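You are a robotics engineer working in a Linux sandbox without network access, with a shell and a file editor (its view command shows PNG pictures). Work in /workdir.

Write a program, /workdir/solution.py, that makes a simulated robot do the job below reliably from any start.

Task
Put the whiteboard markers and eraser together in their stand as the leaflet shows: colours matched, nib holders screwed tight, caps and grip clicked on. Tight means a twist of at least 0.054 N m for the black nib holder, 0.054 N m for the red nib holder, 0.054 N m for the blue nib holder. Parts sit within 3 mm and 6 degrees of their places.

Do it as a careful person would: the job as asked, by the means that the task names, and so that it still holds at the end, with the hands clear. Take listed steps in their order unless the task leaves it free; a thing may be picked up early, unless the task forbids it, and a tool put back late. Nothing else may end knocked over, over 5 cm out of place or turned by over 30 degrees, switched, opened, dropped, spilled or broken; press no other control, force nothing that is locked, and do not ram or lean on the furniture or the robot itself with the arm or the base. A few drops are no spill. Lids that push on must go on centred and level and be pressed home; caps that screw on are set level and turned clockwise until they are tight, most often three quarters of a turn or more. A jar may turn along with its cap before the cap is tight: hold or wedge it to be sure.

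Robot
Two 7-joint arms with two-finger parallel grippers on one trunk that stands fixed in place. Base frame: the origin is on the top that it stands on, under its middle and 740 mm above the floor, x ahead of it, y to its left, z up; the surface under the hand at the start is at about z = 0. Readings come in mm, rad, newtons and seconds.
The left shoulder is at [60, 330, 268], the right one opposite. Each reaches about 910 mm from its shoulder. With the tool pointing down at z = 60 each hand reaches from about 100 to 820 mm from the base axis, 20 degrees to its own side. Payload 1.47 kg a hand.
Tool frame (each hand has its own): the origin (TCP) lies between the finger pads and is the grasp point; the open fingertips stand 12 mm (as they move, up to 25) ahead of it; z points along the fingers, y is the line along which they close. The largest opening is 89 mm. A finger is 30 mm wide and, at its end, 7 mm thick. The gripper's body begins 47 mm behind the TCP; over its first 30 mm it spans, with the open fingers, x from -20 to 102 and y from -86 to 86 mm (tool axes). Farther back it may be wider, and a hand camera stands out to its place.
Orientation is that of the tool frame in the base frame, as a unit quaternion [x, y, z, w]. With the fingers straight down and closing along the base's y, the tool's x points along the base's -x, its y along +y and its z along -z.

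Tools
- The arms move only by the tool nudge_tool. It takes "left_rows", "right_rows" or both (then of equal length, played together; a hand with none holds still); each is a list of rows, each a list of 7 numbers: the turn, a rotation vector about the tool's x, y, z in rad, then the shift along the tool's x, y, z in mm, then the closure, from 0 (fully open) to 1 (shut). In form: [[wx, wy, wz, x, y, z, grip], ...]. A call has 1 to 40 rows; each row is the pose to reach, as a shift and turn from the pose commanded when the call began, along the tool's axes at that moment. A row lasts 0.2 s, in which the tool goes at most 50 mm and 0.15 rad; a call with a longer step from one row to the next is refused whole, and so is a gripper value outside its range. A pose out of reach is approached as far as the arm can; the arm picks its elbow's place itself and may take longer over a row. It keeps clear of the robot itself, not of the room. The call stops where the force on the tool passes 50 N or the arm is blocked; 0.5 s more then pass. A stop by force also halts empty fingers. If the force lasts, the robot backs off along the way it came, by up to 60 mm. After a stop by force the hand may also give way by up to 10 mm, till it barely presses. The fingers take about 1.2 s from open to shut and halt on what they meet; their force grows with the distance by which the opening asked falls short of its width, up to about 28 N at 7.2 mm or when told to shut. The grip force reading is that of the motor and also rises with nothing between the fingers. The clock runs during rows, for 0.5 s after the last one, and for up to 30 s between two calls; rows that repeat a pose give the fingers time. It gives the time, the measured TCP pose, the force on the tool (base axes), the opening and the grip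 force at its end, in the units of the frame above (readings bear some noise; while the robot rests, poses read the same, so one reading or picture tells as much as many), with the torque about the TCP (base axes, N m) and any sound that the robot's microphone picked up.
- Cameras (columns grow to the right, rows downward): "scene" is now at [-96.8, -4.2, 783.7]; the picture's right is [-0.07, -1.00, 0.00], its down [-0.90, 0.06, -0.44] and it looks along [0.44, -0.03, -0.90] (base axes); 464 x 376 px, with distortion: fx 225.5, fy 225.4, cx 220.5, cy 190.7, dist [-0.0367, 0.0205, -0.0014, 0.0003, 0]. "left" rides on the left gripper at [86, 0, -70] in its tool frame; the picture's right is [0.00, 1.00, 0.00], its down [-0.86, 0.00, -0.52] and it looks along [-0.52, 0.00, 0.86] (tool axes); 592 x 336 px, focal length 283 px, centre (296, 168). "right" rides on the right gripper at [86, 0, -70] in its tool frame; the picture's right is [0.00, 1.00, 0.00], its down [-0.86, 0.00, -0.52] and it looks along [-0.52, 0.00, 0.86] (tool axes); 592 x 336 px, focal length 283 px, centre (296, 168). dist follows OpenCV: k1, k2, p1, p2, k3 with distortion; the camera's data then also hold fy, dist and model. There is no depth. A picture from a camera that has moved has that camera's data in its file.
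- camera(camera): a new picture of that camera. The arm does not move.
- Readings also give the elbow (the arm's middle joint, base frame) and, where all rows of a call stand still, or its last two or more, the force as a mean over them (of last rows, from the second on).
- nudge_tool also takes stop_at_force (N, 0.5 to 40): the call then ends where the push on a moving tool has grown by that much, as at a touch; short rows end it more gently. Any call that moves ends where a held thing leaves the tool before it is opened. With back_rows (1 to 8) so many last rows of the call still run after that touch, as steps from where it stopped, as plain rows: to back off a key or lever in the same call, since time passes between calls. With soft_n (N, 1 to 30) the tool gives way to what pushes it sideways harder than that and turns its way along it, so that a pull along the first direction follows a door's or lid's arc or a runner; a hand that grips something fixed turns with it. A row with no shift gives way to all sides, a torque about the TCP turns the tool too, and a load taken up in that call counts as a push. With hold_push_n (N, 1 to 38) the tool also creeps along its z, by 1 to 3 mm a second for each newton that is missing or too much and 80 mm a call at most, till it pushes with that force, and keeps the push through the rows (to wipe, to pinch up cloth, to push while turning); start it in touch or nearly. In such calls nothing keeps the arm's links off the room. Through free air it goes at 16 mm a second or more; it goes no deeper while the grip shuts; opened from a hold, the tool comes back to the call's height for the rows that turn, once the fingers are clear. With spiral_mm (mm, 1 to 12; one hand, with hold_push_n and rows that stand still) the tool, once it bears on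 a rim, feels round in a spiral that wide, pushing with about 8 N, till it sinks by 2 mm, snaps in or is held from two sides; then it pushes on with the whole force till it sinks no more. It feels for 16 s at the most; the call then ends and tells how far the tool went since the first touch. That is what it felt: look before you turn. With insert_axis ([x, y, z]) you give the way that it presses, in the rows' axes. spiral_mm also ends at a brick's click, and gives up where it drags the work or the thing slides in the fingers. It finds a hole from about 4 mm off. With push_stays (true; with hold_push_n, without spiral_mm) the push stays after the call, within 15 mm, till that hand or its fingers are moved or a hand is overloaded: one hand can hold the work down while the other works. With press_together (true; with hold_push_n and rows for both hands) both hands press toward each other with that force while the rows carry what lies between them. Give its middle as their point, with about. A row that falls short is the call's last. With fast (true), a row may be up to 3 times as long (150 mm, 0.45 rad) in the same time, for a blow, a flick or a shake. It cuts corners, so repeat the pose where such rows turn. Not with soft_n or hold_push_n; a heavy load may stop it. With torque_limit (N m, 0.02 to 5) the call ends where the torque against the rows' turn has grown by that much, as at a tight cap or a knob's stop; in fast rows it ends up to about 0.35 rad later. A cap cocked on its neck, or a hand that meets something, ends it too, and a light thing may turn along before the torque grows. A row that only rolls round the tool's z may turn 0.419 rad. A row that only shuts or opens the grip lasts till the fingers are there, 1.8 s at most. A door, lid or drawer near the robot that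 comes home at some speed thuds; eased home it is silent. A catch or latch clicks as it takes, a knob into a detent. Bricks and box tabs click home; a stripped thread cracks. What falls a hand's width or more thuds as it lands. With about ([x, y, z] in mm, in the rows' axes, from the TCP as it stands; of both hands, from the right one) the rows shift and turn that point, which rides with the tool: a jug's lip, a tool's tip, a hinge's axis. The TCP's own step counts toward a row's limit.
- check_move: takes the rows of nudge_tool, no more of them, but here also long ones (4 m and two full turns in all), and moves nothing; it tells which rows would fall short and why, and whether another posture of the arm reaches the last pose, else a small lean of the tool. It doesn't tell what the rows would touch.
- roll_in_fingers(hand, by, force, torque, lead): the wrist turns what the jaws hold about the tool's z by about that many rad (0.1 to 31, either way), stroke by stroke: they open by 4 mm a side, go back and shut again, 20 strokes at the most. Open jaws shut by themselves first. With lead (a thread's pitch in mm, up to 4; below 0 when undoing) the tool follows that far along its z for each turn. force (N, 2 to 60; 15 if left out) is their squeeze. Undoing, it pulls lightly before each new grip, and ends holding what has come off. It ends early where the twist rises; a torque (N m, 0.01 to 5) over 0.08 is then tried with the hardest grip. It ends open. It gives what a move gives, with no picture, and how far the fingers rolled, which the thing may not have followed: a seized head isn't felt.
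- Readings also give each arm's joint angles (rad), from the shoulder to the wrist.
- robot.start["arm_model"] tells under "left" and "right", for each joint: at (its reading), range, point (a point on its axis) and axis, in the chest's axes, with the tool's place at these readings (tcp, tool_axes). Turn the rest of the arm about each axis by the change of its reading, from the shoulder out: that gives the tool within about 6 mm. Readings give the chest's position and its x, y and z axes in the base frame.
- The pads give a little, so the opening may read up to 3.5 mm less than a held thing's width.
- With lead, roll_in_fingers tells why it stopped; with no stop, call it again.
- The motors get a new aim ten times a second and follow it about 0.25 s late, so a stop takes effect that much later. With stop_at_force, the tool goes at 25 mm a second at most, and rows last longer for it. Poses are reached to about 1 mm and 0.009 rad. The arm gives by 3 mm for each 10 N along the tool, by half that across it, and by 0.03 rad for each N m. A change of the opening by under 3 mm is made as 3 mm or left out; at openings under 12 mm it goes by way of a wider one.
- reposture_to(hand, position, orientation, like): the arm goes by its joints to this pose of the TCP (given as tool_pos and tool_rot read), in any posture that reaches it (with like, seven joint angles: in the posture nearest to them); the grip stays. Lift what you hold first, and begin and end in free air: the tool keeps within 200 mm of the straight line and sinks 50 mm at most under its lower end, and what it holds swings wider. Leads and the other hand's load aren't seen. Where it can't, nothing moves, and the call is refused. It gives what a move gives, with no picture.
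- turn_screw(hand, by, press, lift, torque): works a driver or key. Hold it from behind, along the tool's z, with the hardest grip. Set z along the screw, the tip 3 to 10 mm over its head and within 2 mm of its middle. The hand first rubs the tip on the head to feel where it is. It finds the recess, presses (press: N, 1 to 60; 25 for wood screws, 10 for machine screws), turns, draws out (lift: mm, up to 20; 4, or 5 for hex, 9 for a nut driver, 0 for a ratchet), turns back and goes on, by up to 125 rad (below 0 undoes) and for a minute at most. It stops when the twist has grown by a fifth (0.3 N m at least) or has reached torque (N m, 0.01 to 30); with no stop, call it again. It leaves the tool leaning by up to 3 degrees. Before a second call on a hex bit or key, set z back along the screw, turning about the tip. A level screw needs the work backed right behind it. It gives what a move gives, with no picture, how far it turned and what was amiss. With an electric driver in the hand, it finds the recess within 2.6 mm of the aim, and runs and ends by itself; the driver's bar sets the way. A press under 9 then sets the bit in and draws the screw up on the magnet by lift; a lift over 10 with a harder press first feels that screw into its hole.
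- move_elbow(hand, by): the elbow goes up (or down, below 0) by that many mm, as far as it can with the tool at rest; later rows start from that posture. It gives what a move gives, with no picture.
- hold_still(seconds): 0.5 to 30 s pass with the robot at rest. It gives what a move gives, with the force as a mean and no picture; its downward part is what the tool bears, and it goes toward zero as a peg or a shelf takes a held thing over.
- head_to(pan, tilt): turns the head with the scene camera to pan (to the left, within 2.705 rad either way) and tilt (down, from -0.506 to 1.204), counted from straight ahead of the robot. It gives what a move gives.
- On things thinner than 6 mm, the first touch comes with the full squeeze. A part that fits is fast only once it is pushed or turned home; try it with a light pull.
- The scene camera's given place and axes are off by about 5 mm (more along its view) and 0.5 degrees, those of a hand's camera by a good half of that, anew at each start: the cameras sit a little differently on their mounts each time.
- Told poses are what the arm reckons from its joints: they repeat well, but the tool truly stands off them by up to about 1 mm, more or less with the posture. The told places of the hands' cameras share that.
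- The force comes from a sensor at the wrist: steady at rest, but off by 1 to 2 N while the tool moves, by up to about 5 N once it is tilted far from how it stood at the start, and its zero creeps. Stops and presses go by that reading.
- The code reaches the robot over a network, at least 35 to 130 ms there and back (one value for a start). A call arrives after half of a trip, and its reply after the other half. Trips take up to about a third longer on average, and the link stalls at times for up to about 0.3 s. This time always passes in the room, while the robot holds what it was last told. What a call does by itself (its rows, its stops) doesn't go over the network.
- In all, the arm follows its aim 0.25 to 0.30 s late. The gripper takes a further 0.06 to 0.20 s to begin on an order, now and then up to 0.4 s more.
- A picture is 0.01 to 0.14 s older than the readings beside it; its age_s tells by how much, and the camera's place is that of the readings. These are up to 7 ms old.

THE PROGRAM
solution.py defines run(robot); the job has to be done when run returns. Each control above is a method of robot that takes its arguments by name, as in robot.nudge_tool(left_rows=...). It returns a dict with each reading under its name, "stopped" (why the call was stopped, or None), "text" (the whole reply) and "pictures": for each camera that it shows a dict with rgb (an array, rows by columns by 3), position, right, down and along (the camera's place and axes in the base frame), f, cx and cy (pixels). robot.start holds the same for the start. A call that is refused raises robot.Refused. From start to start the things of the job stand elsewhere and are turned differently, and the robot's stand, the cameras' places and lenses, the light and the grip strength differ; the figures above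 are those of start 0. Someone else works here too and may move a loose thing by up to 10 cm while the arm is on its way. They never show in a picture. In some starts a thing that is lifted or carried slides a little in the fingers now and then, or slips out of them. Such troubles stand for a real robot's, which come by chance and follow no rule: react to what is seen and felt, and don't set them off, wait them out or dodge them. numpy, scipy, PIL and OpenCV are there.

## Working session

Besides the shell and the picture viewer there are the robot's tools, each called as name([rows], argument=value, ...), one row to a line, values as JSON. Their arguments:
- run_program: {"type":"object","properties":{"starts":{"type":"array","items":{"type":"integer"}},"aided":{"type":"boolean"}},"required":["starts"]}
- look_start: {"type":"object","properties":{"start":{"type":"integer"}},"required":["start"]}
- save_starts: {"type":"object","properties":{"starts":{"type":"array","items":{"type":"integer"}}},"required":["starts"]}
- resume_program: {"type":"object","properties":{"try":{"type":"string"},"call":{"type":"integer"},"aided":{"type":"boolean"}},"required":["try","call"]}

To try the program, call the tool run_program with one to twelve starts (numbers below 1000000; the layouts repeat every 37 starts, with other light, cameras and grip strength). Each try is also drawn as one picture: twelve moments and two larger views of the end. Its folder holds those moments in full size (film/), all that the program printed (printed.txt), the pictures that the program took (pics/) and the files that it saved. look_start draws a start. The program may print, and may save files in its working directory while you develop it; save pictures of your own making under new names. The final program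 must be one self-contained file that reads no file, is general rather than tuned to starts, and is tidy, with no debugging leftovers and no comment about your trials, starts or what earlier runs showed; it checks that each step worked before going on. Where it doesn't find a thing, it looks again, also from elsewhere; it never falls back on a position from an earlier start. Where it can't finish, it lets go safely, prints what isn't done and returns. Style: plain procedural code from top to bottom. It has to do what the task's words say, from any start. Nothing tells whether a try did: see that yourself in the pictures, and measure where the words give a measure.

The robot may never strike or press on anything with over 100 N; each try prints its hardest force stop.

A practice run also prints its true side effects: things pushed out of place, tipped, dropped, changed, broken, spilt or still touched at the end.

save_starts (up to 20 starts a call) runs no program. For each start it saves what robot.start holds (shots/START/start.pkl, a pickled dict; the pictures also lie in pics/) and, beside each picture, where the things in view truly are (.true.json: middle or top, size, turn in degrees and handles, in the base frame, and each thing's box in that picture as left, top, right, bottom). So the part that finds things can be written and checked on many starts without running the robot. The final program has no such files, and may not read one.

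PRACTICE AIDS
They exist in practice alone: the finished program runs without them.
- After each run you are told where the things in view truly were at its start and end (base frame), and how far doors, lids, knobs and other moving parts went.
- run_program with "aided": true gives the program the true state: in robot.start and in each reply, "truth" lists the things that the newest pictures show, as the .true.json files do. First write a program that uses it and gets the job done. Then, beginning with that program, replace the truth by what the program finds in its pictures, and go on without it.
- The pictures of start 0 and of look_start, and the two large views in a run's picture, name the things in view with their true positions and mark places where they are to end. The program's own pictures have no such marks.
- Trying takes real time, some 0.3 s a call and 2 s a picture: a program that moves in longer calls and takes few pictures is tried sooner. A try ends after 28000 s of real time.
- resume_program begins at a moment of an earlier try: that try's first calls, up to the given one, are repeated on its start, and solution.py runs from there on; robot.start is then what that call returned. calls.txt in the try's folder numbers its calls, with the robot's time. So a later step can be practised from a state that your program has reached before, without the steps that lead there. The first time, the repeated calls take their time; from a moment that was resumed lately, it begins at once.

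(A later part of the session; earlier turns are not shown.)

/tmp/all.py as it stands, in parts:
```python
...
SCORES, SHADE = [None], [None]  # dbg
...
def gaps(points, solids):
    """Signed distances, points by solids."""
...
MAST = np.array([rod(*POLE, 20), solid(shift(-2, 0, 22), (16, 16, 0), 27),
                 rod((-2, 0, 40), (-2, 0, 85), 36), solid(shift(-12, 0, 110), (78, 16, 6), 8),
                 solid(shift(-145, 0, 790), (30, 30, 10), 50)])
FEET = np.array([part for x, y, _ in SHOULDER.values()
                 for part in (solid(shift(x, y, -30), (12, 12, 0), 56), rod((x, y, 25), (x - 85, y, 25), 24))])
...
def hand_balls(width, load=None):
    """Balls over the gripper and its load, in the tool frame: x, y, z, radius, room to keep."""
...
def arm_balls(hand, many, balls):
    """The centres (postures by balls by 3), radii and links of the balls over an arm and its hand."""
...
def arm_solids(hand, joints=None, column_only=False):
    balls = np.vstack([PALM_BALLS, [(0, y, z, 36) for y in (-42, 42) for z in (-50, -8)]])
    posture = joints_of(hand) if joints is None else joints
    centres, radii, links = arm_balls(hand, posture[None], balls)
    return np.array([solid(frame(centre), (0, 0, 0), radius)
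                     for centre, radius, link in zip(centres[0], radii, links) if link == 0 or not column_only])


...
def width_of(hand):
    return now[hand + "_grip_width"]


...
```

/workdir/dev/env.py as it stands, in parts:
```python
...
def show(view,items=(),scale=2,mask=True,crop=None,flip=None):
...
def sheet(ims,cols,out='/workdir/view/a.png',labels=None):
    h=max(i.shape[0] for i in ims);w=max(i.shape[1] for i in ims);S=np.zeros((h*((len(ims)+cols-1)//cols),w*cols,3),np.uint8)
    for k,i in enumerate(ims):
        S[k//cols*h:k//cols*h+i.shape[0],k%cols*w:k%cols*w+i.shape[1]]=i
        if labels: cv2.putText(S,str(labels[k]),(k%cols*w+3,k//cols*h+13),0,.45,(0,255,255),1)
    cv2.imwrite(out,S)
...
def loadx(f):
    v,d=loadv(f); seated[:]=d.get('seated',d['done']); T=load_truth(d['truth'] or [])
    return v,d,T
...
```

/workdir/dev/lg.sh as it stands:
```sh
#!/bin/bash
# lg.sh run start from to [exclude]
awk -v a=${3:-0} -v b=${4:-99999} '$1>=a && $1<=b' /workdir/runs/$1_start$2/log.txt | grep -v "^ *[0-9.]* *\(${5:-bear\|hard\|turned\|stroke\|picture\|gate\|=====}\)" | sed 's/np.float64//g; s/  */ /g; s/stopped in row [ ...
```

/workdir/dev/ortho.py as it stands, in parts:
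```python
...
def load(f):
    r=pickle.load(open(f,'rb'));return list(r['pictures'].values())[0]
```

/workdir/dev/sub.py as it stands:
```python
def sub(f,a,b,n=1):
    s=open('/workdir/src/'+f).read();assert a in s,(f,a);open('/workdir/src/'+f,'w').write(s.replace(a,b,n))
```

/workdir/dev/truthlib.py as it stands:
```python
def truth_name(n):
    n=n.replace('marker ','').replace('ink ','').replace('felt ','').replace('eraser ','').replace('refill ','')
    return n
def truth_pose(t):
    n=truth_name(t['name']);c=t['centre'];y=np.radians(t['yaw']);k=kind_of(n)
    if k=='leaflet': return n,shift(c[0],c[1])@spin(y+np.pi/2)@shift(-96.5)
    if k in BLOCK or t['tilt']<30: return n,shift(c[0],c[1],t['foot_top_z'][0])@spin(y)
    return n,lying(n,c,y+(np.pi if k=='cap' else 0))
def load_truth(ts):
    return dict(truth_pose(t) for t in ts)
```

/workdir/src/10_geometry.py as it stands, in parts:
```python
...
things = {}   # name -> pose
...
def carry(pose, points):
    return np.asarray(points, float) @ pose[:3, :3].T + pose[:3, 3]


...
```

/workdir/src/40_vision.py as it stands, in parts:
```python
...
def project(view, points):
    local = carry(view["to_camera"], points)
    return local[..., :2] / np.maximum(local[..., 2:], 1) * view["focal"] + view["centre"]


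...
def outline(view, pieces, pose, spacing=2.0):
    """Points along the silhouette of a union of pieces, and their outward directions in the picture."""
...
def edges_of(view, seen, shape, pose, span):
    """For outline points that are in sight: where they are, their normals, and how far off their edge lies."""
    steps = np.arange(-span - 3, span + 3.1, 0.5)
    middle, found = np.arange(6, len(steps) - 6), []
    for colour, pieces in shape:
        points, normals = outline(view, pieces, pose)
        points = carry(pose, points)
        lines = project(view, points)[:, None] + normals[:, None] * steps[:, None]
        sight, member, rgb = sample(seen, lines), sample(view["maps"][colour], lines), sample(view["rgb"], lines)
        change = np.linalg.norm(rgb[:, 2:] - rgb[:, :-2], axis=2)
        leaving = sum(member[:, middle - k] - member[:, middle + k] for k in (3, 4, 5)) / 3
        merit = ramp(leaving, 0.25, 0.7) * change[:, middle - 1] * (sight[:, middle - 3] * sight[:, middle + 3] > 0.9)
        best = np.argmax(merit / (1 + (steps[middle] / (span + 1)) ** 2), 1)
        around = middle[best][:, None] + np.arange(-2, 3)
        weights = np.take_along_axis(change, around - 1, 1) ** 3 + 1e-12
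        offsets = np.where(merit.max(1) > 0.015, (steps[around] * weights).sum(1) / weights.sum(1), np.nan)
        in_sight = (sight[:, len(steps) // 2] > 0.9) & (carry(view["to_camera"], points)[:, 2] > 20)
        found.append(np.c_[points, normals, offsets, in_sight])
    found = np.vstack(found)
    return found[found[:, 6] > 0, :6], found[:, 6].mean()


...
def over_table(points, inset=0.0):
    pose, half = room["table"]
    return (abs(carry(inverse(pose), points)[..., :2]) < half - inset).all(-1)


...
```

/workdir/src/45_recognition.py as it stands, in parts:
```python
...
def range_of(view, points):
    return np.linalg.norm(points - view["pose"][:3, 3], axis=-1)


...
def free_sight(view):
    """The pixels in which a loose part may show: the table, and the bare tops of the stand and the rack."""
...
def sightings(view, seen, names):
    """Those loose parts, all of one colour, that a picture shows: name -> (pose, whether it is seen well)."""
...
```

```bash
cd /workdir && X='bear\|hard\|turned\|stroke\|picture\|gate\|follow\|noted\|tap\|shown\|hold\|shade\|tracked'; W=120 dev/lg.sh 026 13 0 2300 "$X" | awk 'NR<=175'
```

```text
 0.0 calibrate left 0.84 [-2. 0.24 0.14]
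 0.0 calibrate right 0.92 [-1.3 -2.92 -1.87]
 0.0 leaflet 0.85
 0.0 find 2 stand spot [325. 0. 10.] doubt 1807
 4.8 search stand 0.71 [ 328. -248.] [array([0.99, 1. , 0.71])]
 4.8 search rack 0.99 [180. -64.] [array([0.83, 0.94, 1. ])]
 4.8 find 8 black nib holder spot [325. 25. 10.] doubt 1743
   (+1)
 13.7 find 7 black nib holder spot [ 425. -100. 10.] doubt 1398
 18.9 find 6 black nib holder spot [450. -50. 10.] doubt 1324
   (+4)
 29.0 find 5 red nib holder spot [ 500. -275. 10.] doubt 1192
 40.3 find 3 red nib holder spot [500. -75. 10.] doubt 1013
   (+5)
 64.5 find 2 red nib holder spot [ 350. -125. 10.] doubt 964
   (+5)
 91.8 find 1 red nib holder spot [125. 25. 10.] doubt 677
   (+9)
 163.9 ===== black barrel
 163.9 plan black barrel right (0.0, (0.45), (0.32))
 180.1 gripped black barrel right 20.7 [-0.05 -0.37 -0. ] [0.1 0.2 0. ]
 192.3 down barrel True [ 1.06 -0.02 27.9 ] [0.6 0.1 0.6] 20.7
 206.2 down barrel True [ 0.46 1.68 -0.2 ] [0.3 0. 0.6] 20.7
 209.4 ===== red barrel
 209.4 plan red barrel right (0.0, (0.65), (0.32))
 221.8 gripped red barrel right 20.7 [ 0.28 -0.88 -0.1 ] [ 0.1 0.1 -0.2]
 233.0 down barrel True [ 0.03 -0.04 26.8 ] [ 0.2 0. -0.1] 20.7
 238.8 down barrel True [-0.67 0.66 -0.3 ] [ 0.2 -0.5 0.4] 20.7
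 242.0 ===== blue barrel
 242.0 plan blue barrel right (0.0, (0.21), (0.31))
 253.4 gripped blue barrel right 20.7 [ 0.37 -0.45 0.2 ] [-0.1 0.2 0. ]
 268.0 down barrel True [-0.14 -0.39 27.3 ] [-0.3 0. 0.7] 20.4
 273.8 down barrel True [-0.34 0.71 -0.7 ] [-0.5 0.1 1.1] 20.4
 277.0 ===== black cartridge
 277.0 plan black cartridge right (0.0, (0.34), (0.39))
 289.1 gripped black cartridge right 11.9 [-0.48 -0.2 -0.44] [ 0.2 0. -0.6]
 305.4 down cartridge False [ 0.53 0.11 -0.24] [ 0.2 0.5 -0.3] 11.9
 309.6 ===== red cartridge
 309.6 plan red cartridge right (0.0, (0.15), (0.42))
 321.2 gripped red cartridge right 11.9 [ 0.02 -0.13 0.26] [ 0.3 -0.1 -0.3]
 335.8 down cartridge False [ 0.54 0.15 -0.54] [ 0.3 -0.1 -0.2] 11.9
 339.8 ===== blue cartridge
 339.8 plan blue cartridge right (0.0, (0.22), (0.42))
 350.7 gripped blue cartridge right 11.9 [-0.23 0.13 0.26] [0. 0.4 0.1]
 368.1 down cartridge False [ 0.09 -0.07 0.16] [ 0.2 -0.1 0.6] 11.9
 372.1 ===== black nib holder
 372.1 plan black nib holder right (0.2, (2.03), (0.91))
 386.8 gripped black nib holder right 20.7 [-0.31 0.82 0.29] [ 0.4 0.1 -0.1]
 399.8 down nib holder True [-0.18 0.97 0.03] [ 0. -0.1 1. ] 20.4
 501.8 screwed black nib holder True [('barrel', 32.0, [8.0, 94.0], 0), ('holder', 58.0, [88.0, 132.0], 0)]
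 503.4 ===== red nib holder
 503.4 plan red nib holder right (0.0, (0.53), (0.82))
 514.9 gripped red nib holder right 20.7 [-0.74 0.03 -0.31] [0.1 0.2 0.1]
 529.5 down nib holder True [ 0.16 -0.05 -0.32] [-0.2 0. 1.3] 20.7
 628.6 screwed red nib holder True [('barrel', 119.0, [8.0, 94.0], 0), ('holder', -29.0, [88.0, 132.0], 0)]
 630.2 ===== blue nib holder
 630.2 plan blue nib holder None (0.0, (0.53), (0.82))
 655.2 gripped blue nib holder left 20.7 [ 0.38 -0.46 -0.3 ] [-0.2 -0.2 0.5]
 671.7 laid blue nib holder [336.13 -23.83 14.79]
 671.7 plan blue nib holder right (0.0, (0.49), (0.87))
 701.7 gripped blue nib holder right 20.7 [-0.28 0.2 -0.11] [0.6 0. 0.6]
 714.5 down nib holder True [ 0.86 0.15 -0.52] [0.4 0.1 1.2] 20.7
 837.1 screwed blue nib holder True [('barrel', 84.0, [8.0, 94.0], 0), ('holder', -47.0, [88.0, 132.0], 0)]
 838.7 ===== black cap
 853.5 plan black cap right (0.0, (0.36), (0.63))
 863.0 gripped black cap right 20.7 [ 0.18 -0.15 -0.31] [0.9 0.3 0.3]
 876.5 down cap True [ 0.5 0.53 -1.11] [ 0.1 -0.3 1.1] 20.7
 890.8 press black cap [-0. 0.04 0.7 ] [0.1 0.4 1.2]
 894.1 *  None ['heard: snap']
 900.6 ===== red cap
 900.6 plan red cap None (0.0, (0.36), (0.63))
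 928.0 gripped red cap left 20.7 [0.04 0.23 0.2 ] [-0.2 -0.3 0.1]
 944.5 laid red cap [311.16 -25.68 10.5 ]
 944.5 plan red cap left (0.0, (0.42), (0.7))
 958.9 gripped red cap left 20.4 [-0.49 0.06 -0.51] [-0.6 -0.4 0.2]
 973.7 down cap True [ 0.04 -0. -1.41] [0.2 0. 0.9] 20.4
 998.8 press red cap [0.82 0.09 0.9 ] [ 0.2 -0.3 0.7]
1003.0 *  None ['heard: snap']
1009.4 ===== blue cap
1015.4 plan blue cap None (0.0, (0.42), (0.7))
1025.5 gripped blue cap right 20.7 [-0.1 -0.19 0.05] [ 0.9 0.6 -0.1]
1045.1 laid blue cap [314.22 127.05 10.5 ]
1045.1 plan blue cap left (0.0, (0.44), (0.61))
1073.5 gripped blue cap left 20.7 [-0.38 0.02 -0.11] [-0.4 -0.3 0.2]
1087.4 down cap True [ 1.22 -1.02 -1.71] [0.3 0.2 0.8] 20.7
1113.7 press blue cap [ 0.85 -0.06 0.8 ] [0.1 0. 1.2]
1117.0 *  None ['heard: snap']
1121.7 ===== pad
1121.7 plan pad right (0.0, (0.22), (0.57))
1133.1 gripped pad right 43.9 [ 0.05 -0.52 -0.07] [ 1. 0.4 -0.1]
1143.2 down pad True [0.53 0.08 4.53] [-0.5 0.3 0.8] 43.9
1147.0 down pad True [0.13 0.38 0.13] [-0.7 -0.3 0.5] 43.9
1150.0 ===== grip
1150.0 plan grip right (0.0, (0.59), (0.31))
1162.2 gripped grip right 43.9 [ 0.56 0.06 -0.07] [ 1.3 -0.1 0. ]
1174.6 down grip True [-0.21 0.51 6.63] [-0.1 0.1 0.2] 43.9
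1182.5 down grip True [0.29 0.91 5.13] [ 0. -0.3 0.9] 43.9
1225.9 down grip True [0.05 0.21 7.43] [-0.6 -0.1 0.2] 43.9
1272.2 down grip True [0.05 0.01 8.13] [-0.8 0.5 -2.2] 43.9
1290.4 down grip True [ 1.15 -2.19 5.23] [-0.5 0.4 -1.7] 43.9
1344.7 laid grip [320. -10. 0.]
1344.7 plan grip right (0.0, (0.35), (0.38))
1352.5 gripped grip right 43.9 [-0.6 -0.28 -0.07] [1.5 0.1 0.1]
1360.8 down grip True [0.32 0.33 6.63] [-0.3 0.1 0.6] 43.9
1403.5 down grip True [-0.02 -0.65 6.13] [-0.2 0.3 0.8] 43.9
1447.0 down grip True [-0.57 0.32 7.63] [-0.1 0.3 1.2] 43.9
1504.0 laid grip [320. -10. 0.]
1504.0 plan grip right (0.0, (0.38), (0.43))
1511.8 gripped grip right 43.9 [ 0.17 -0.04 -0.27] [1.7 0. 0.6]
1515.3 refused reposture_to it found no way there; nothing moved
1515.3 not arrived right [ 0.03 -0.52 0.55 2.75 0.34 0.87 -1.47] [-0.88 0.49 1.83 1.89 -0.48 1.4 -2.46]
1528.0 laid grip [320. -10. 0.]
1528.0 plan grip right (0.0, (0.21), (0.39))
1536.3 gripped grip right 43.9 [-0.18 0.13 0.33] [1.5 0.1 0.5]
1545.4 down grip True [0.37 0.54 7.93] [-0.7 0. 0.7] 43.9
1590.8 down grip True [ 0.45 -0.46 6.83] [-0.1 0. 1. ] 43.9
1634.5 down grip True [-0.03 0.35 6.53] [-0.5 0.6 1.4] 43.9
1678.0 refused reposture_to it found no way there; nothing moved
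1678.0 not arrived right [-0.62 0.52 1.53 2.39 -0.7 0.87 -2.3 ] [-0.04 0.04 0.92 2.34 -0.2 1.11 -1.82]
1691.1 laid grip [320. -10. 0.]
1691.1 plan grip right (0.0, (0.23), (0.41))
1699.8 gripped grip right 43.9 [0.15 0.5 0.03] [ 0.9 -0.5 -0.2]
1709.0 down grip True [0.73 0.79 7.63] [ 0. 0.5 -0.3] 43.9
1751.7 down grip True [0.49 0.61 6.63] [-0.3 -0.2 1.5] 43.9
1795.4 down grip True [-0.33 0.17 6.43] [ 0.2 -0.2 0.5] 43.9
1847.6 laid grip [320. -10. 0.]
1847.6 plan grip right (0.0, (0.2), (0.37))
1855.2 gripped grip right 43.9 [0.2 0.06 0.13] [ 0.6 -0.1 0. ]
1863.3 down grip True [0.83 0.59 7.33] [-0.3 -0.4 0.4] 43.9
1906.0 down grip True [-0.01 -0.19 6.83] [-0.3 -0.1 1.1] 43.9
1961.2 laid grip [320. -10. 0.]
1961.2 plan grip right (0.0, (0.39), (0.39))
1974.1 gripped grip right 43.9 [-0.71 -0.24 -0.17] [ 0.2 -0.5 1.1]
2003.3 laid grip [320. -10. 0.]
2003.3 plan grip right (0.0, (0.21), (0.39))
2011.7 gripped grip right 43.9 [0.75 0.42 0.63] [ 0.7 -0.1 -0.4]
2020.4 down grip True [0.41 0.59 8.13] [-0.2 -0.2 0.4] 43.9
2063.8 down grip True [-0.59 -0.1 6.93] [-0.5 -0.2 1.3] 43.9
2107.7 down grip True [0.39 0.61 6.73] [ 0. -0.1 0.6] 43.9
2159.5 laid grip [320. -10. 0.]
2159.5 ===== grip
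2159.5 plan grip right (0.0, (0.21), (0.41))
2166.8 gripped grip right 43.9 [-0.13 -0.55 0.33] [ 0.4 0. -0.6]
2176.7 down grip True [0.26 1.24 7.43] [-0.9 -0.1 0.9] 43.9
2220.3 down grip True [0.53 0.66 6.53] [-0.4 0.4 0.1] 43.9
2264.0 down grip True [0.53 0.07 6.43] [-0.1 -0.3 1.1] 43.9
```

```bash
cd /workdir && W=130 dev/lg.sh 026 13 1130 1190 'bear\|xx' ; cat > dev/t_truth.py <<'EOF'
# t_truth.py run name from to : true place of a thing in the kept pictures
import sys,glob,pickle
last=None
for f in sorted(glob.glob(f'/workdir/runs/{sys.argv[1]}/v*.pkl')):
    d=pickle.load(open(f,'rb'))
    for t in d['truth'] or []:
        if sys.argv[2] in t['name']:
            s=(t['name'],t['centre'],t['yaw'],t['tilt'])
            if s!=last: print(f[-7:-4],d['now']['time'],*s)
            last=s
EOF
python3 dev/t_truth.py 026_start13 pad | head -20;  W=160 dev/lg.sh 026 8 125 170 'xx'; grep -n " 1[2-5][0-9]\.[0-9] s" runs/026_start8/calls.txt
```

```text
1133.1 gripped pad right 43.9 [ 0.05 -0.52 -0.07] [ 1. 0.4 -0.1]
1140.4 picture 66 right
1140.4 follow stand [ 0.19 -1.48] 0.0 sup 0.71 agr 1.00 sight 0.32 r 210 steep 0.55
1141.7 gate pad [ 0.23 -0.62 0.53]
1143.2 down pad True [0.53 0.08 4.53] [-0.5 0.3 0.8] 43.9
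1144.2 tap -0.3 [ 314.4 -167.9] [-2.6 -1.2 7.9]
1145.9 tap -3.2 [ 314. -167.6] [ 1.1 0.9 -0.5]
1147.0 down pad True [0.13 0.38 0.13] [-0.7 -0.3 0.5] 43.9
1150.0 picture 67 right
1150.0 follow stand [0.06 0.41] -0.0 sup 0.96 agr 1.00 sight 0.82 r 233 steep 0.66
1150.0 shown pad 1.00
1150.0 ===== grip
1150.0 plan grip right (0.0, (0.59), (0.31))
1156.3 picture 68 right
1156.3 follow stand [1.09 1.48] 0.1 sup 0.99 agr 1.00 sight 0.38 r 313 steep 0.42
1156.3 noted grip ['[-1.5 -1.3 0. ]'] r 179 
1162.2 gripped grip right 43.9 [ 0.56 0.06 -0.07] [ 1.3 -0.1 0. ]
1167.7 hold grip [0.47 0.77 5.33] -0 w 43.9 reposture_to
1169.2 hold grip [-0.04 0.41 5.03] -0 w 43.9 reposture_to
1171.3 hold grip [0.24 0.35 4.93] 0 w 43.9 
1172.2 hold grip [-0.29 0.66 5.23] -0 w 43.9 
1172.2 picture 69 right
1172.2 follow stand [-1.05 -1.35] 0.0 sup 0.67 agr 1.00 sight 0.25 r 216 steep 0.59
1173.6 hold grip [0.52 0.8 5.33] -0 w 43.9 
1173.6 gate grip [-0.11 0.61 -0.67]
1174.6 hold grip [-0.2 -0.26 5.13] -0 w 43.9 
1174.6 down grip True [-0.21 0.51 6.63] [-0.1 0.1 0.2] 43.9
1175.7 hold grip [0.03 0.53 5.63] -0 w 43.9 
1175.7 tap -1.5 [ 313.4 -167. ] [ 0.6 -0.2 3.8]
1177.3 hold grip [0.01 0.63 5.53] -0 w 43.9 
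1177.3 tap -1.6 [ 313.3 -167. ] [-0.1 -0.4 4.8]
1178.9 hold grip [-0.52 0.2 5.63] -0 w 43.9 
1178.9 tap -1.5 [ 313.6 -167.5] [0.2 3.8 3. ]
1180.6 hold grip [-0.24 -0.09 5.43] -0 w 43.9 
1180.6 tap -1.7 [ 314.1 -166.6] [-1.6 -0.1 4.7]
1181.4 hold grip [0.48 1.1 5.22] -0 w 43.9 
1182.5 hold grip [0.29 0.48 5.63] -0 w 43.9 
1182.5 down grip True [0.29 0.91 5.13] [ 0. -0.3 0.9] 43.9
1183.5 hold grip [0.25 0.44 5.43] -0 w 43.9 
1183.5 tap -0.2 [ 313.6 -167.2] [ 0.2 -0.1 6.3]
1185.1 hold grip [0.24 0.54 5.53] -0 w 43.9 
1185.1 tap -0.1 [ 313.5 -166.2] [-0.7 -1.5 7. ]
1186.8 hold grip [0.61 0.21 5.63] -0 w 43.9 
1186.8 tap -0.0 [ 313.9 -167.5] [-0.3 0. 6.9]
1188.4 hold grip [ 0.06 -0.27 5.33] -0 w 43.9 
1188.4 tap -0.3 [ 314.3 -165.9] [-1.8 -1.7 7. ]
1190.0 hold grip [-0.2 0.15 5.43] -0 w 43.9 
1190.0 tap -0.2 [ 312.8 -166.7] [ 0.3 -2.1 7.9]
001 4.8 felt pad [431.0, -549.0, 9.0] -4.0 0
066 1140.4 felt pad [312.0, -168.0, 63.0] 101.0 0
067 1150.0 felt pad [314.0, -167.0, 40.0] 101.0 0
070 1223.5 felt pad [313.0, -167.0, 40.0] 101.0 0
071 1267.8 felt pad [314.0, -166.0, 40.0] 101.0 0
073 1346.6 felt pad [311.0, -158.0, 43.0] 101.0 3
075 1401.0 felt pad [312.0, -156.0, 43.0] 99.0 3
076 1443.6 felt pad [312.0, -154.0, 43.0] 101.0 3
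078 1505.0 felt pad [312.0, -152.0, 43.0] 101.0 3
081 1587.2 felt pad [311.0, -149.0, 43.0] 99.0 3
083 1630.9 felt pad [311.0, -147.0, 43.0] 99.0 4
085 1693.2 felt pad [310.0, -144.0, 43.0] 99.0 4
087 1749.2 felt pad [310.0, -143.0, 43.0] 99.0 4
088 1791.8 felt pad [310.0, -140.0, 43.0] 99.0 4
090 1848.6 felt pad [310.0, -141.0, 43.0] 99.0 4
093 1946.2 felt pad [309.0, -138.0, 43.0] 99.0 4
102 2061.3 felt pad [309.0, -139.0, 43.0] 99.0 4
103 2104.0 felt pad [309.0, -136.0, 44.0] 99.0 4
107 2216.9 felt pad [309.0, -137.0, 44.0] 99.0 4
108 2260.4 felt pad [309.0, -136.0, 44.0] 99.0 4
 125.7 picture 11 right
 125.7 follow stand [-0.11 -0.14] 0.0 sup 0.94 agr 0.95 sight 0.82 r 250 steep 0.82
 125.7 shown red barrel 0.89
 125.7 ===== blue barrel
 125.7 plan blue barrel right (0.75, (1.18), (0.05))
 143.7 picture 12 right
 143.7 follow rack [1.41 1.12] 0.2 sup 0.73 agr 0.94 sight 0.31 r 174 steep 0.97
 150.3 find 1 blue barrel spot [175. 450. 10.] doubt 1679
 167.7 picture 13 left
 167.7 follow rack [-3.04 0.93] 0.0 sup 0.62 agr 0.88 sight 0.47 r 317 steep 0.60
 167.7 plan blue barrel right (0.75, (1.25), (0.14))
75:75 122.5 s nudge_tool
76:76 123.7 s nudge_tool
77:77 125.7 s nudge_tool
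78:78 125.8 s camera
79:79 129.4 s nudge_tool
80:80 131.8 s reposture_to
81:81 133.5 s reposture_to
82:82 135.0 s reposture_to
83:83 137.2 s reposture_to
84:84 138.8 s reposture_to
85:85 140.3 s reposture_to
86:86 141.6 s reposture_to
87:87 143.7 s reposture_to
88:88 143.8 s camera
89:89 146.3 s nudge_tool
90:90 148.9 s nudge_tool
91:91 150.3 s nudge_tool
92:92 152.5 s reposture_to
93:93 154.8 s reposture_to
94:94 156.5 s reposture_to
95:95 158.2 s reposture_to
```

```bash
cd /workdir && cat > dev/t_holds.py <<'EOF'
# t_holds.py runs... : per grip, the first and the typical true offset of the held part from where it is believed (tool axes)
import sys,re,numpy as np
for run in sys.argv[1:]:
    cur=[];head=None
    def flush():
        if head and cur:
            a=np.array([c[1] for c in cur]); big=np.linalg.norm(a[:,:3],axis=1).max()
            if big>3.8 or abs(a[:,3]).max()>3.5: print(run,head,'n',len(cur),'from',cur[0][0],a[0].round(1),'median',np.median(a,0).round(1),'last',a[-1].round(1))
    for l in open(f'/workdir/runs/{run}/log.txt'):
        if ' gripped ' in l: flush();cur=[];head=' '.join(l.split('[')[0].split())
        m=re.match(r'\s*([\d.]+)\s+hold [a-z ]+\[(.*?)\] (-?\d+)',l)
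        if m: cur.append((m[1],[float(x) for x in m[2].split()]+[float(m[3])]))
        if 'LOST' in l: print(run,l.strip())
    flush()
EOF
python3 dev/t_holds.py 025_start0 025_start2 026_start3 026_start8 026_start13 026_start16 026_start17 | cut -c1-190; cat dev/measure_hold_old.py; X='bear\|hard\|turned\|stroke\|picture\|gate\|follow\|noted\|tap\|shown\|hold\|shade\|tracked\|=====\|gripped\|press\|\*'; W=110 dev/lg.sh 026 3 0 2300 "$X"
```

```text
025_start0 385.4 gripped red nib holder right 20.4 n 2 from 387.1 [-4.6  0.3  2.9 -0. ] median [-2.4 -1.1  2.4  0. ] last [-0.3 -2.4  2.   0. ]
025_start2 304.9 gripped black nib holder right 20.9 n 7 from 309.2 [ 2.  -0.3  2.9 -0. ] median [2.  0.2 2.7 0. ] last [ 2.5 -0.   2.6  1. ]
026_start8 725.4 gripped black cartridge right 12.0 n 10 from 727.1 [-4.   0.2  0.4  1. ] median [-3.7  0.4  0.1  1. ] last [-3.6  0.  -0.   1. ]
026_start13 1162.2 gripped grip right 43.9 n 118 from 1167.7 [ 0.5  0.8  5.3 -0. ] median [0.3 0.4 5.3 0. ] last [0.4 0.6 3.2 5. ]
026_start13 1352.5 gripped grip right 43.9 n 53 from 1419.2 [0.  0.6 3.7 4. ] median [-0.1  0.2  3.5  4. ] last [-0.5  0.7  3.6  4. ]
026_start13 1855.2 gripped grip right 43.9 n 6 from 1948.8 [ 1.6  0.8  5.9 -0. ] median [1.6 0.2 6.1 0. ] last [ 1.4  0.2  6.2 -0. ]
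026_start13 2011.7 gripped grip right 43.9 n 5 from 2147.8 [0.9 0.5 4.7 2. ] median [1.2 0.4 6.4 2. ] last [1.3 0.4 6.4 1. ]
026_start13 2325.7 gripped grip right 43.9 n 3 from 2468.1 [ 1.4 -0.4  4.6  1. ] median [ 1.4 -0.4  4.6  1. ] last [ 1.3 -0.6  5.   1. ]
026_start13 2483.8 gripped grip right 43.9 n 28 from 2518.7 [1.3 0.2 4.6 3. ] median [1.3 0.3 4.5 3. ] last [1.2 0.  4.5 3. ]
026_start13 2751.8 LOST grip [320.   -9.7  44. ]
026_start13 2566.0 gripped grip right 43.9 n 2 from 2748.0 [-2.3 -7.6 50.1 -0. ] median [-2.3 -7.4 32.7  0. ] last [-2.3 -7.1 15.3 -0. ]
026_start13 2926.6 gripped grip right 43.9 n 50 from 2989.5 [0.4 0.2 3.4 2. ] median [0.3 0.3 3.1 4. ] last [ 0.4 -0.7  2.9  4. ]
026_start13 3166.2 gripped grip right 43.9 n 4 from 3305.3 [2.2 0.4 3.4 1. ] median [ 1.9 -0.3  3.4  1.5] last [ 1.4 -0.3  3.7  1. ]
026_start16 424.1 gripped red nib holder right 20.9 n 17 from 425.9 [-2.9  0.   1.6 -0. ] median [-3.   0.1  2.2  1. ] last [-2.8  0.2  2.6  2. ]
026_start16 980.9 gripped grip right 44.1 n 29 from 987.2 [ 0.1 -0.3  3.6  6. ] median [0.4 0.  3.6 4. ] last [0.5 0.1 3.1 3. ]
def measure_hold(view):
    """See how far the part in the camera's own hand has slid or swung between the fingers."""
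    hand = view["camera"]
    (name, grasp), tool = held[hand], tool_of(hand)
    pivot = tool @ shift(z=fingertips(width_of(hand)) - 8)
    fits = [fit(view, shape_of(name), tool @ grasp, pivot, (4, 0, 4, 0, 0.03, 0), spans=spans)
            for spans in ((5, 3, 2, 2), (20, 12, 8, 5, 3, 2, 2))]
    pose, support, sight = max(fits, key=lambda result: result[1])
    note("   measured", name, (inverse(tool) @ pose - grasp)[:3, 3], "%.1f" % np.degrees(turn_between(tool @ grasp, pose)[1]), [np.round(result[1:], 2) for result in fits])  # dbg
    if support > 0.5 and sight > 0.25:
        held[hand] = name, inverse(tool) @ pose
 0.0 calibrate left 0.65 [-1.62 0.54 0.53]
 0.0 calibrate right 0.97 [-1.78 -1.35 2.97]
 0.0 leaflet 0.83
 0.0 find 2 stand spot [325. 0. 10.] doubt 1807
 4.5 search stand 0.67 [252. 168.] [array([0.98, 1. , 0.7 ])]
 4.5 search rack 0.29 [408. -72.] []
 4.5 find 1 rack spot [325. 175. 10.] doubt 1555
   (+2)
 10.5 search rack 0.44 [ 824. -296.] []
 10.5 find 1 rack spot [275. 175. 10.] doubt 1299
   (+1)
 21.3 search rack 0.47 [252. 408.] []
 21.3 find 1 rack spot [125. 200. 10.] doubt 1201
   (+1)
 25.8 search rack 0.45 [252. 408.] []
 25.8 find 1 rack spot [525. 100. 10.] doubt 1153
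   (+2)
 38.5 search rack 0.45 [252. 408.] []
 38.5 find 1 rack spot [575. 150. 10.] doubt 1028
   (+4)
 47.1 search rack 0.45 [252. 408.] []
 47.1 find 1 rack spot [125. 250. 10.] doubt 755
 51.9 search rack 0.82 [248. 400.] [array([0.85, 1. , 0.88])]
 51.9 find 6 black nib holder spot [325. -25. 10.] doubt 1738
 56.7 find 2 red nib holder spot [125. 125. 10.] doubt 1460
 59.8 find 1 blue cap spot [ 625. -175. 10.] doubt 1320
   (+33)
 243.9 plan black barrel right (0.45, (0.74), (0.23))
 288.3 down barrel True [-0.9 -0.41 26.36] [-0.2 0.2 -0.3] 20.8
 293.0 down barrel True [-0.8 -0.11 -0.04] [-0.4 -0.3 0.5] 20.8
 296.1 plan red barrel right (0.45, (0.32), (0.12))
 318.0 down barrel True [-0.18 0.32 23.76] [-0.4 0.2 0.2] 20.8
 321.8 down barrel True [-0.08 0.42 0.06] [-0.4 0. 0.8] 20.8
 325.0 plan blue barrel left (0.75, (0.45), (0.35))
 363.2 down barrel True [0.43 0.24 0.06] [-0.1 0.4 0.9] 20.8
 366.4 plan black cartridge right (0.45, (0.53), (0.36))
 411.0 down cartridge False [ 0.33 -0.06 0.34] [-0.1 -0.3 -0.1] 12.0
 414.9 plan red cartridge left (0.75, (0.22), (0.55))
 451.2 down cartridge False [0.12 0.07 0.94] [0. 0.3 0. ] 11.6
 455.1 plan blue cartridge left (0.0, (0.56), (0.59))
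 481.3 down cartridge False [-0.38 0.02 -0.04] [-0.2 0. -0.2] 11.6
 485.0 plan black nib holder right (0.0, (0.4), (0.94))
 521.2 down nib holder True [-0.33 0.66 2.48] [-0.2 0. 0.8] 20.8
 525.6 down nib holder True [0.87 0.06 1.08] [-0.1 -0.1 1.1] 20.8
 647.1 screwed black nib holder True [('barrel', 137.0, [8.0, 95.0], 3), ('holder', -177.0, [88.0, 133.0], 3)]
 648.6 plan red nib holder None (0.0, (0.4), (0.94))
 692.9 laid red nib holder [ 120.16 -137.62 14.79]
 692.9 plan red nib holder left (0.0, (0.42), (0.82))
 716.4 down nib holder True [ 0.13 -0.77 -0.92] [-0.2 -0.1 1.2] 20.4
 725.4 down nib holder True [-1.77 -0.97 -2.42] [-0.7 1. 1.1] 20.4
 841.6 screwed red nib holder True [('barrel', 144.0, [8.0, 94.0], 0), ('holder', 74.0, [88.0, 132.0], 0)]
 843.1 plan blue nib holder right (0.0, (0.38), (0.65))
 868.7 down nib holder True [-0.35 -0.39 1.58] [-0.4 -0.2 0.8] 20.8
 970.1 screwed blue nib holder True [('barrel', 59.0, [8.0, 94.0], 0), ('holder', 180.0, [88.0, 132.0], 0)]
 971.6 plan black cap None (0.0, (0.38), (0.65))
1000.8 laid black cap [278. 49.72 10.5 ]
1000.8 plan black cap right (0.0, (0.45), (0.65))
1029.2 down cap True [ 0.17 1.27 -0.51] [0.5 0.7 1.2] 20.4
1060.1 plan red cap right (0.0, (0.46), (0.63))
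1085.5 down cap True [ 0.93 0.49 -0.01] [ 0.3 -0.2 1. ] 20.8
1119.1 plan blue cap right (0.0, (0.49), (0.48))
1143.4 down cap True [ 0.16 0.14 -1.71] [-0.5 0. 1.1] 20.8
1168.5 plan pad right (0.0, (0.34), (0.5))
1191.5 down pad True [0.73 0.15 5.23] [ 0.2 -0.1 0.9] 44.0
1195.1 down pad True [-0.87 1.35 0.33] [-0.7 0.4 0.1] 44.0
1197.8 plan grip left (0.0, (0.57), (0.43))
1234.1 down grip True [ 0.34 -0.04 -0.17] [0.1 0.2 0.7] 44.0
```

```bash
cd /workdir && python3 - <<'EOF'
exec(open('/workdir/dev/sub.py').read())
sub('40_vision.py','''    middle, found = np.arange(6, len(steps) - 6), []
    for colour, pieces in shape:
        points, normals = outline(view, pieces, pose)
        points = carry(pose, points)
''','''    middle, found = np.arange(6, len(steps) - 6), [np.zeros((1, 7))]
    for colour, pieces in shape:
        points, normals = outline(view, pieces, pose)
        if not len(points):
            continue
        points = carry(pose, points)
''')
EOF
grep -n "blue cap" runs/026_start3/log.txt | grep -v find | head; grep "picture" runs/026_start3/log.txt | head -34 | awk '{printf "%s:%s ", $1, $3}'; echo; python3 - <<'EOF'
exec(open('/workdir/dev/env.py').read())
ims=[];lab=[]
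for i in range(1,34):
    v,d,T=loadx(f'/workdir/runs/026_start3/v{i:03d}.pkl')
    p=np.array([428,-28,11.]);u=project(v,p)
    if 0<u[0]<592 and 0<u[1]<336 and v['seen'][int(u[1]),int(u[0])]>0:
        ims.append(show(v,[],4,crop=(p,100)));lab.append('%d r%.0f'%(i,range_of(v,p)))
sheet(ims,6,labels=lab)
EOF
cat > solution.py <<'EOF'
import numpy as np
from scipy.spatial.transform import Rotation
def run(robot):
    s=robot.start; R=Rotation.from_quat(s["right_tool_rot"]).as_matrix(); g=1-s["right_grip_width"]/88.7
    print(s["right_tool_pos"],R[:,2].round(2),R[:,0].round(2),s["right_joint angles"],s["left_joint angles"])
    rows=[[0,0,0,*(R.T@[0,0,-5*k]).tolist(),g] for k in range(1,15)]
    print(robot.check_move(right_rows=rows)["text"][:700])
    r=robot.nudge_tool(right_rows=rows,stop_at_force=5); print(r["text"][:300],r["right_tool_pos"],r["right_joint angles"])
EOF
```

```text
350: 757.0    noted blue cap ['[ 0.   0.2 -0.5]'] r 449 
544:1113.9 ===== blue cap
546:1119.1    shade blue cap 0.86 0.82
547:1119.1    noted blue cap ['[ 1.7 -0.6 -0.5]'] r 195 oriented
548:1119.1 plan blue cap right (0.0, np.float64(0.49), np.float64(0.48))
550:1123.3    shade blue cap 0.93 -0.79
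551:1123.3    noted blue cap ['[ 1.4 -0.2 -0.5]'] r 158 oriented
552:1129.3 gripped blue cap right 20.8 [ 0.59  0.2  -0.31] [ 0.9 -1.4  0.9]
555:1139.6 gate blue cap [-0.24 -0.26 -0.01]
559:1153.8    shown blue cap 1.00
4.5:1 10.5:2 21.3:3 25.8:4 38.5:5 47.1:6 51.9:7 56.7:8 59.8:9 72.9:10 76.4:11 88.2:12 96.0:13 107.4:14 126.8:15 129.8:16 133.8:17 136.7:18 141.1:19 164.8:20 168.3:21 170.9:22 176.3:23 200.1:24 218.7:25 221.7:26 224.7:27 229.3:28 232.5:29 236.9:30 243.9:31 268.6:32 284.8:33 296.1:34 
```

resume_program(try="026_start8", call=87)

```text
start 8: the program ran to its end; ended at 147 s after 2 calls; force stops 0; side effects: none; picture: runs/027_start8/film.png
truly, at the start (base frame, mm): marker stand middle [458.0, -174.0, 18.0], turned -172.0 degrees; black marker barrel middle [182.0, 310.0, 48.0], turned -65.0 degrees; black ink cartridge middle [257.0, 284.0, 49.0], turned -65.0 degrees; red marker barrel middle [206.0, 261.0, 48.0], turned -65.0 degrees; red ink cartridge middle [210.0, 384.0, 49.0], turned -65.0 degrees; blue marker barrel middle [159.0, 360.0, 48.0], turned -65.0 degrees; blue ink cartridge middle [233.0, 334.0, 49.0], turned -65.0 degrees; felt pad middle [376.0, 86.0, 9.0], turned 21.0 degrees; black nib holder middle [165.0, -281.0, 9.0], turned 75.0 degrees; black marker cap middle [80.0, -177.0, 11.0], turned 26.0 degrees; red nib holder middle [211.0, 47.0, 9.0], turned -176.0 degrees; red marker cap middle [199.0, -18.0, 11.0], turned 114.0 degrees; blue nib holder middle [2.0, -85.0, 9.0], turned 142.0 degrees; blue marker cap middle [131.0, 168.0, 11.0], turned -109.0 degrees; eraser grip middle [304.0, -303.0, 10.0], turned -11.0 degrees; leaflet middle [582.0, 139.0, 133.0], turned -89.0 degrees
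truly, at the end (base frame, mm): marker stand middle [458.0, -174.0, 18.0], turned -172.0 degrees; black ink cartridge middle [256.0, 285.0, 49.0], turned -65.0 degrees; red ink cartridge middle [210.0, 384.0, 49.0], turned -65.0 degrees; blue marker barrel middle [159.0, 360.0, 48.0], turned -65.0 degrees; blue ink cartridge middle [233.0, 334.0, 49.0], turned -65.0 degrees; felt pad middle [376.0, 86.0, 9.0], turned 21.0 degrees; black nib holder middle [165.0, -281.0, 9.0], turned 75.0 degrees; black marker cap middle [80.0, -177.0, 11.0], turned 26.0 degrees; red nib holder middle [211.0, 47.0, 9.0], turned -176.0 degrees; red marker cap middle [199.0, -18.0, 11.0], turned 114.0 degrees; blue nib holder middle [2.0, -85.0, 9.0], turned 142.0 degrees; blue marker cap middle [131.0, 168.0, 11.0], turned -109.0 degrees; refill rack middle [208.0, 323.0, 15.0], turned -65.0 degrees
[163.3, 359.9, 157.3] [-0.25  0.15 -0.96] [ 0.83 -0.48 -0.29] [1.251, 0.82, 0.145, 1.098, 0.195, 1.145, 1.799] [-0.398, -0.25, -0.005, 1.55, 0.0, 1.7, 0.04]
right hand would fall short: row 10, 11, 12, 13, 14 (row 10: the arm would meet the robot's body; short by 6.0 mm and 0.0 rad; no clear posture reaches the last pose from here)
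time: 146.5
left_tool_pos: [425.5, 486.2, 497.6]
left_tool_rot: [0.973, 0.22, 0.07, -0.012]
left_wrist_force: [0.2, -0.5, -0.3]
left_moment: [0.08, 0.02, 0.0]
left_grip_width: 88.8
left_gripper_force: 0.0
left_joint angles: [-0.398, -0.25, -0.005, 1.55, 0.0, 1.7, 0.04]
left_elbow: [40.0, 322.2, 565. [163.1, 359.5, 113.3] [1.251, 0.859, 0.147, 1.159, 0.201, 1.047, 1.777]
```

View /workdir/view/a.png

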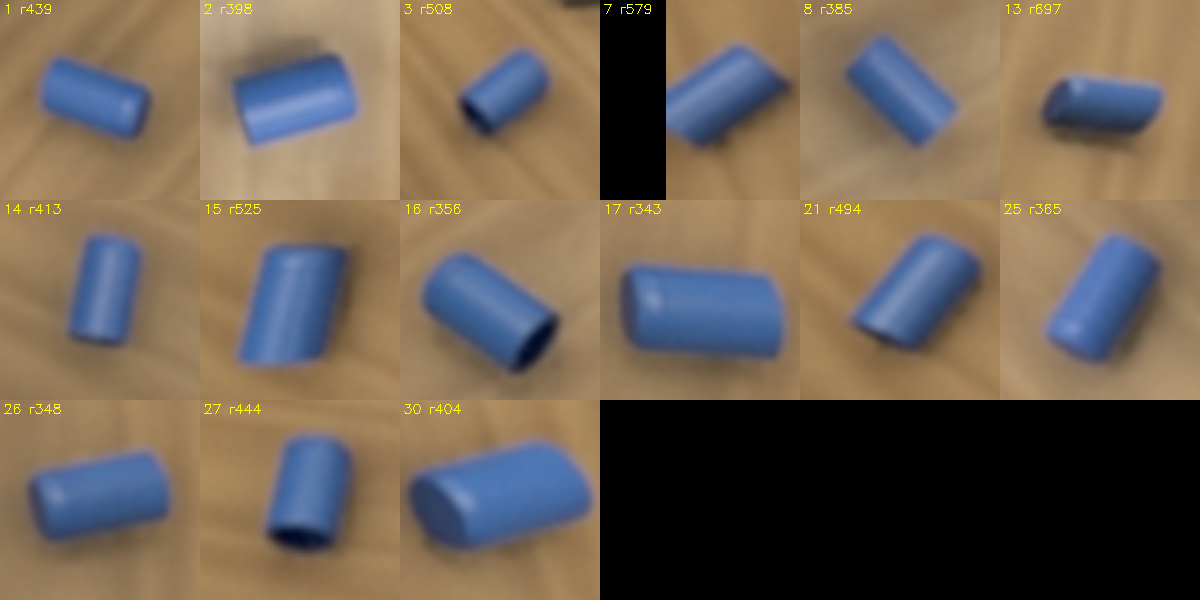

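```bash
cd /workdir && grep "blue nib" runs/026_start3/log.txt | head -4; python3 - <<'EOF'
exec(open('/workdir/dev/env.py').read())
for i in (8,16,17):
    v,d,T=loadx(f'/workdir/runs/026_start3/v{i:03d}.pkl')
    free=free_sight(v);p=np.array([428,-28,11.]);u=project(v,p).astype(int)
    print(i,free[u[1],u[0]],v['maps']['blue'][u[1],u[0]],over_table(p),{k:things[k][:3,3].round() for k in things if 'blue' in k or k in('leaflet','pad')})
    print(sightings(v,free,['blue nib holder','blue cap']).keys(),SCORES[0])
# clearance at the refused descent
v,d,T=loadx('/workdir/runs/026_start8/v012.pkl')
q=np.array([1.251, 0.859, 0.147, 1.159, 0.201, 1.047, 1.777]); w=width_of('right'); print(w)
c,r,l=arm_balls('right',q[None],hand_balls(w))
for nm,S in(('other',arm_solids('left')),('feet',FEET),('mast',MAST)):
    g=gaps(c[0],S)-r[:,None]; i,j=np.unravel_index(g.argmin(),g.shape); print(nm,g.min().round(1),'ball',i,l[i],c[0][i].round(),r[i],'solid',j,S[j][:3],S[j][-1])
EOF
```

```text
  51.9    noted blue nib holder ['[162.7 -74.6   0.1]'] r 579 
 284.8    noted blue nib holder ['[2.  0.6 0.1]'] r 331 
 757.0    noted blue nib holder ['[0.1 0.5 0.1]'] r 316 
 843.1 ===== blue nib holder
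8 1.0 1.0 True {'leaflet': array([495., 154.,   0.]), 'blue barrel': array([210., 452.,   5.]), 'blue cartridge': array([264., 465.,   5.]), 'blue nib holder': array([408., -22.,  15.])}
dict_keys(['blue nib holder']) {'blue nib holder': (np.float64(0.7133490814103021), array([0.71, 0.58]), np.False_)}
16 1.0 1.0 True {'leaflet': array([495., 154.,   0.]), 'blue barrel': array([210., 452.,   5.]), 'blue cartridge': array([277., 412.,   5.]), 'blue nib holder': array([408., -22.,  15.]), 'pad': array([317., -61.,  -0.])}
dict_keys([]) {'blue nib holder': (np.float64(0.58), array([0.58, 0.58]), np.False_)}
17 1.0 1.0 True {'leaflet': array([495., 154.,   0.]), 'blue barrel': array([210., 452.,   5.]), 'blue cartridge': array([277., 412.,   5.]), 'blue nib holder': array([408., -22.,  15.]), 'pad': array([317., -61.,  -0.])}
dict_keys(['blue nib holder']) {'blue nib holder': (np.float64(0.7719655742450636), array([0.77, 0.58]), np.False_)}
34.8
other 28.1 ball 37 7 [137. 351.  96.] 3.5 solid 1 [ 60. 330.  88.] 49.0
feet -58.0 ball 0 0 [  60. -330.   43.] 52.0 solid 3 [  17.5 -330.    25. ] 24.0
mast 138.7 ball 13 2 [114. -81. 423.] 47.0 solid 0 [-89.   0. 450.] 20.0
```

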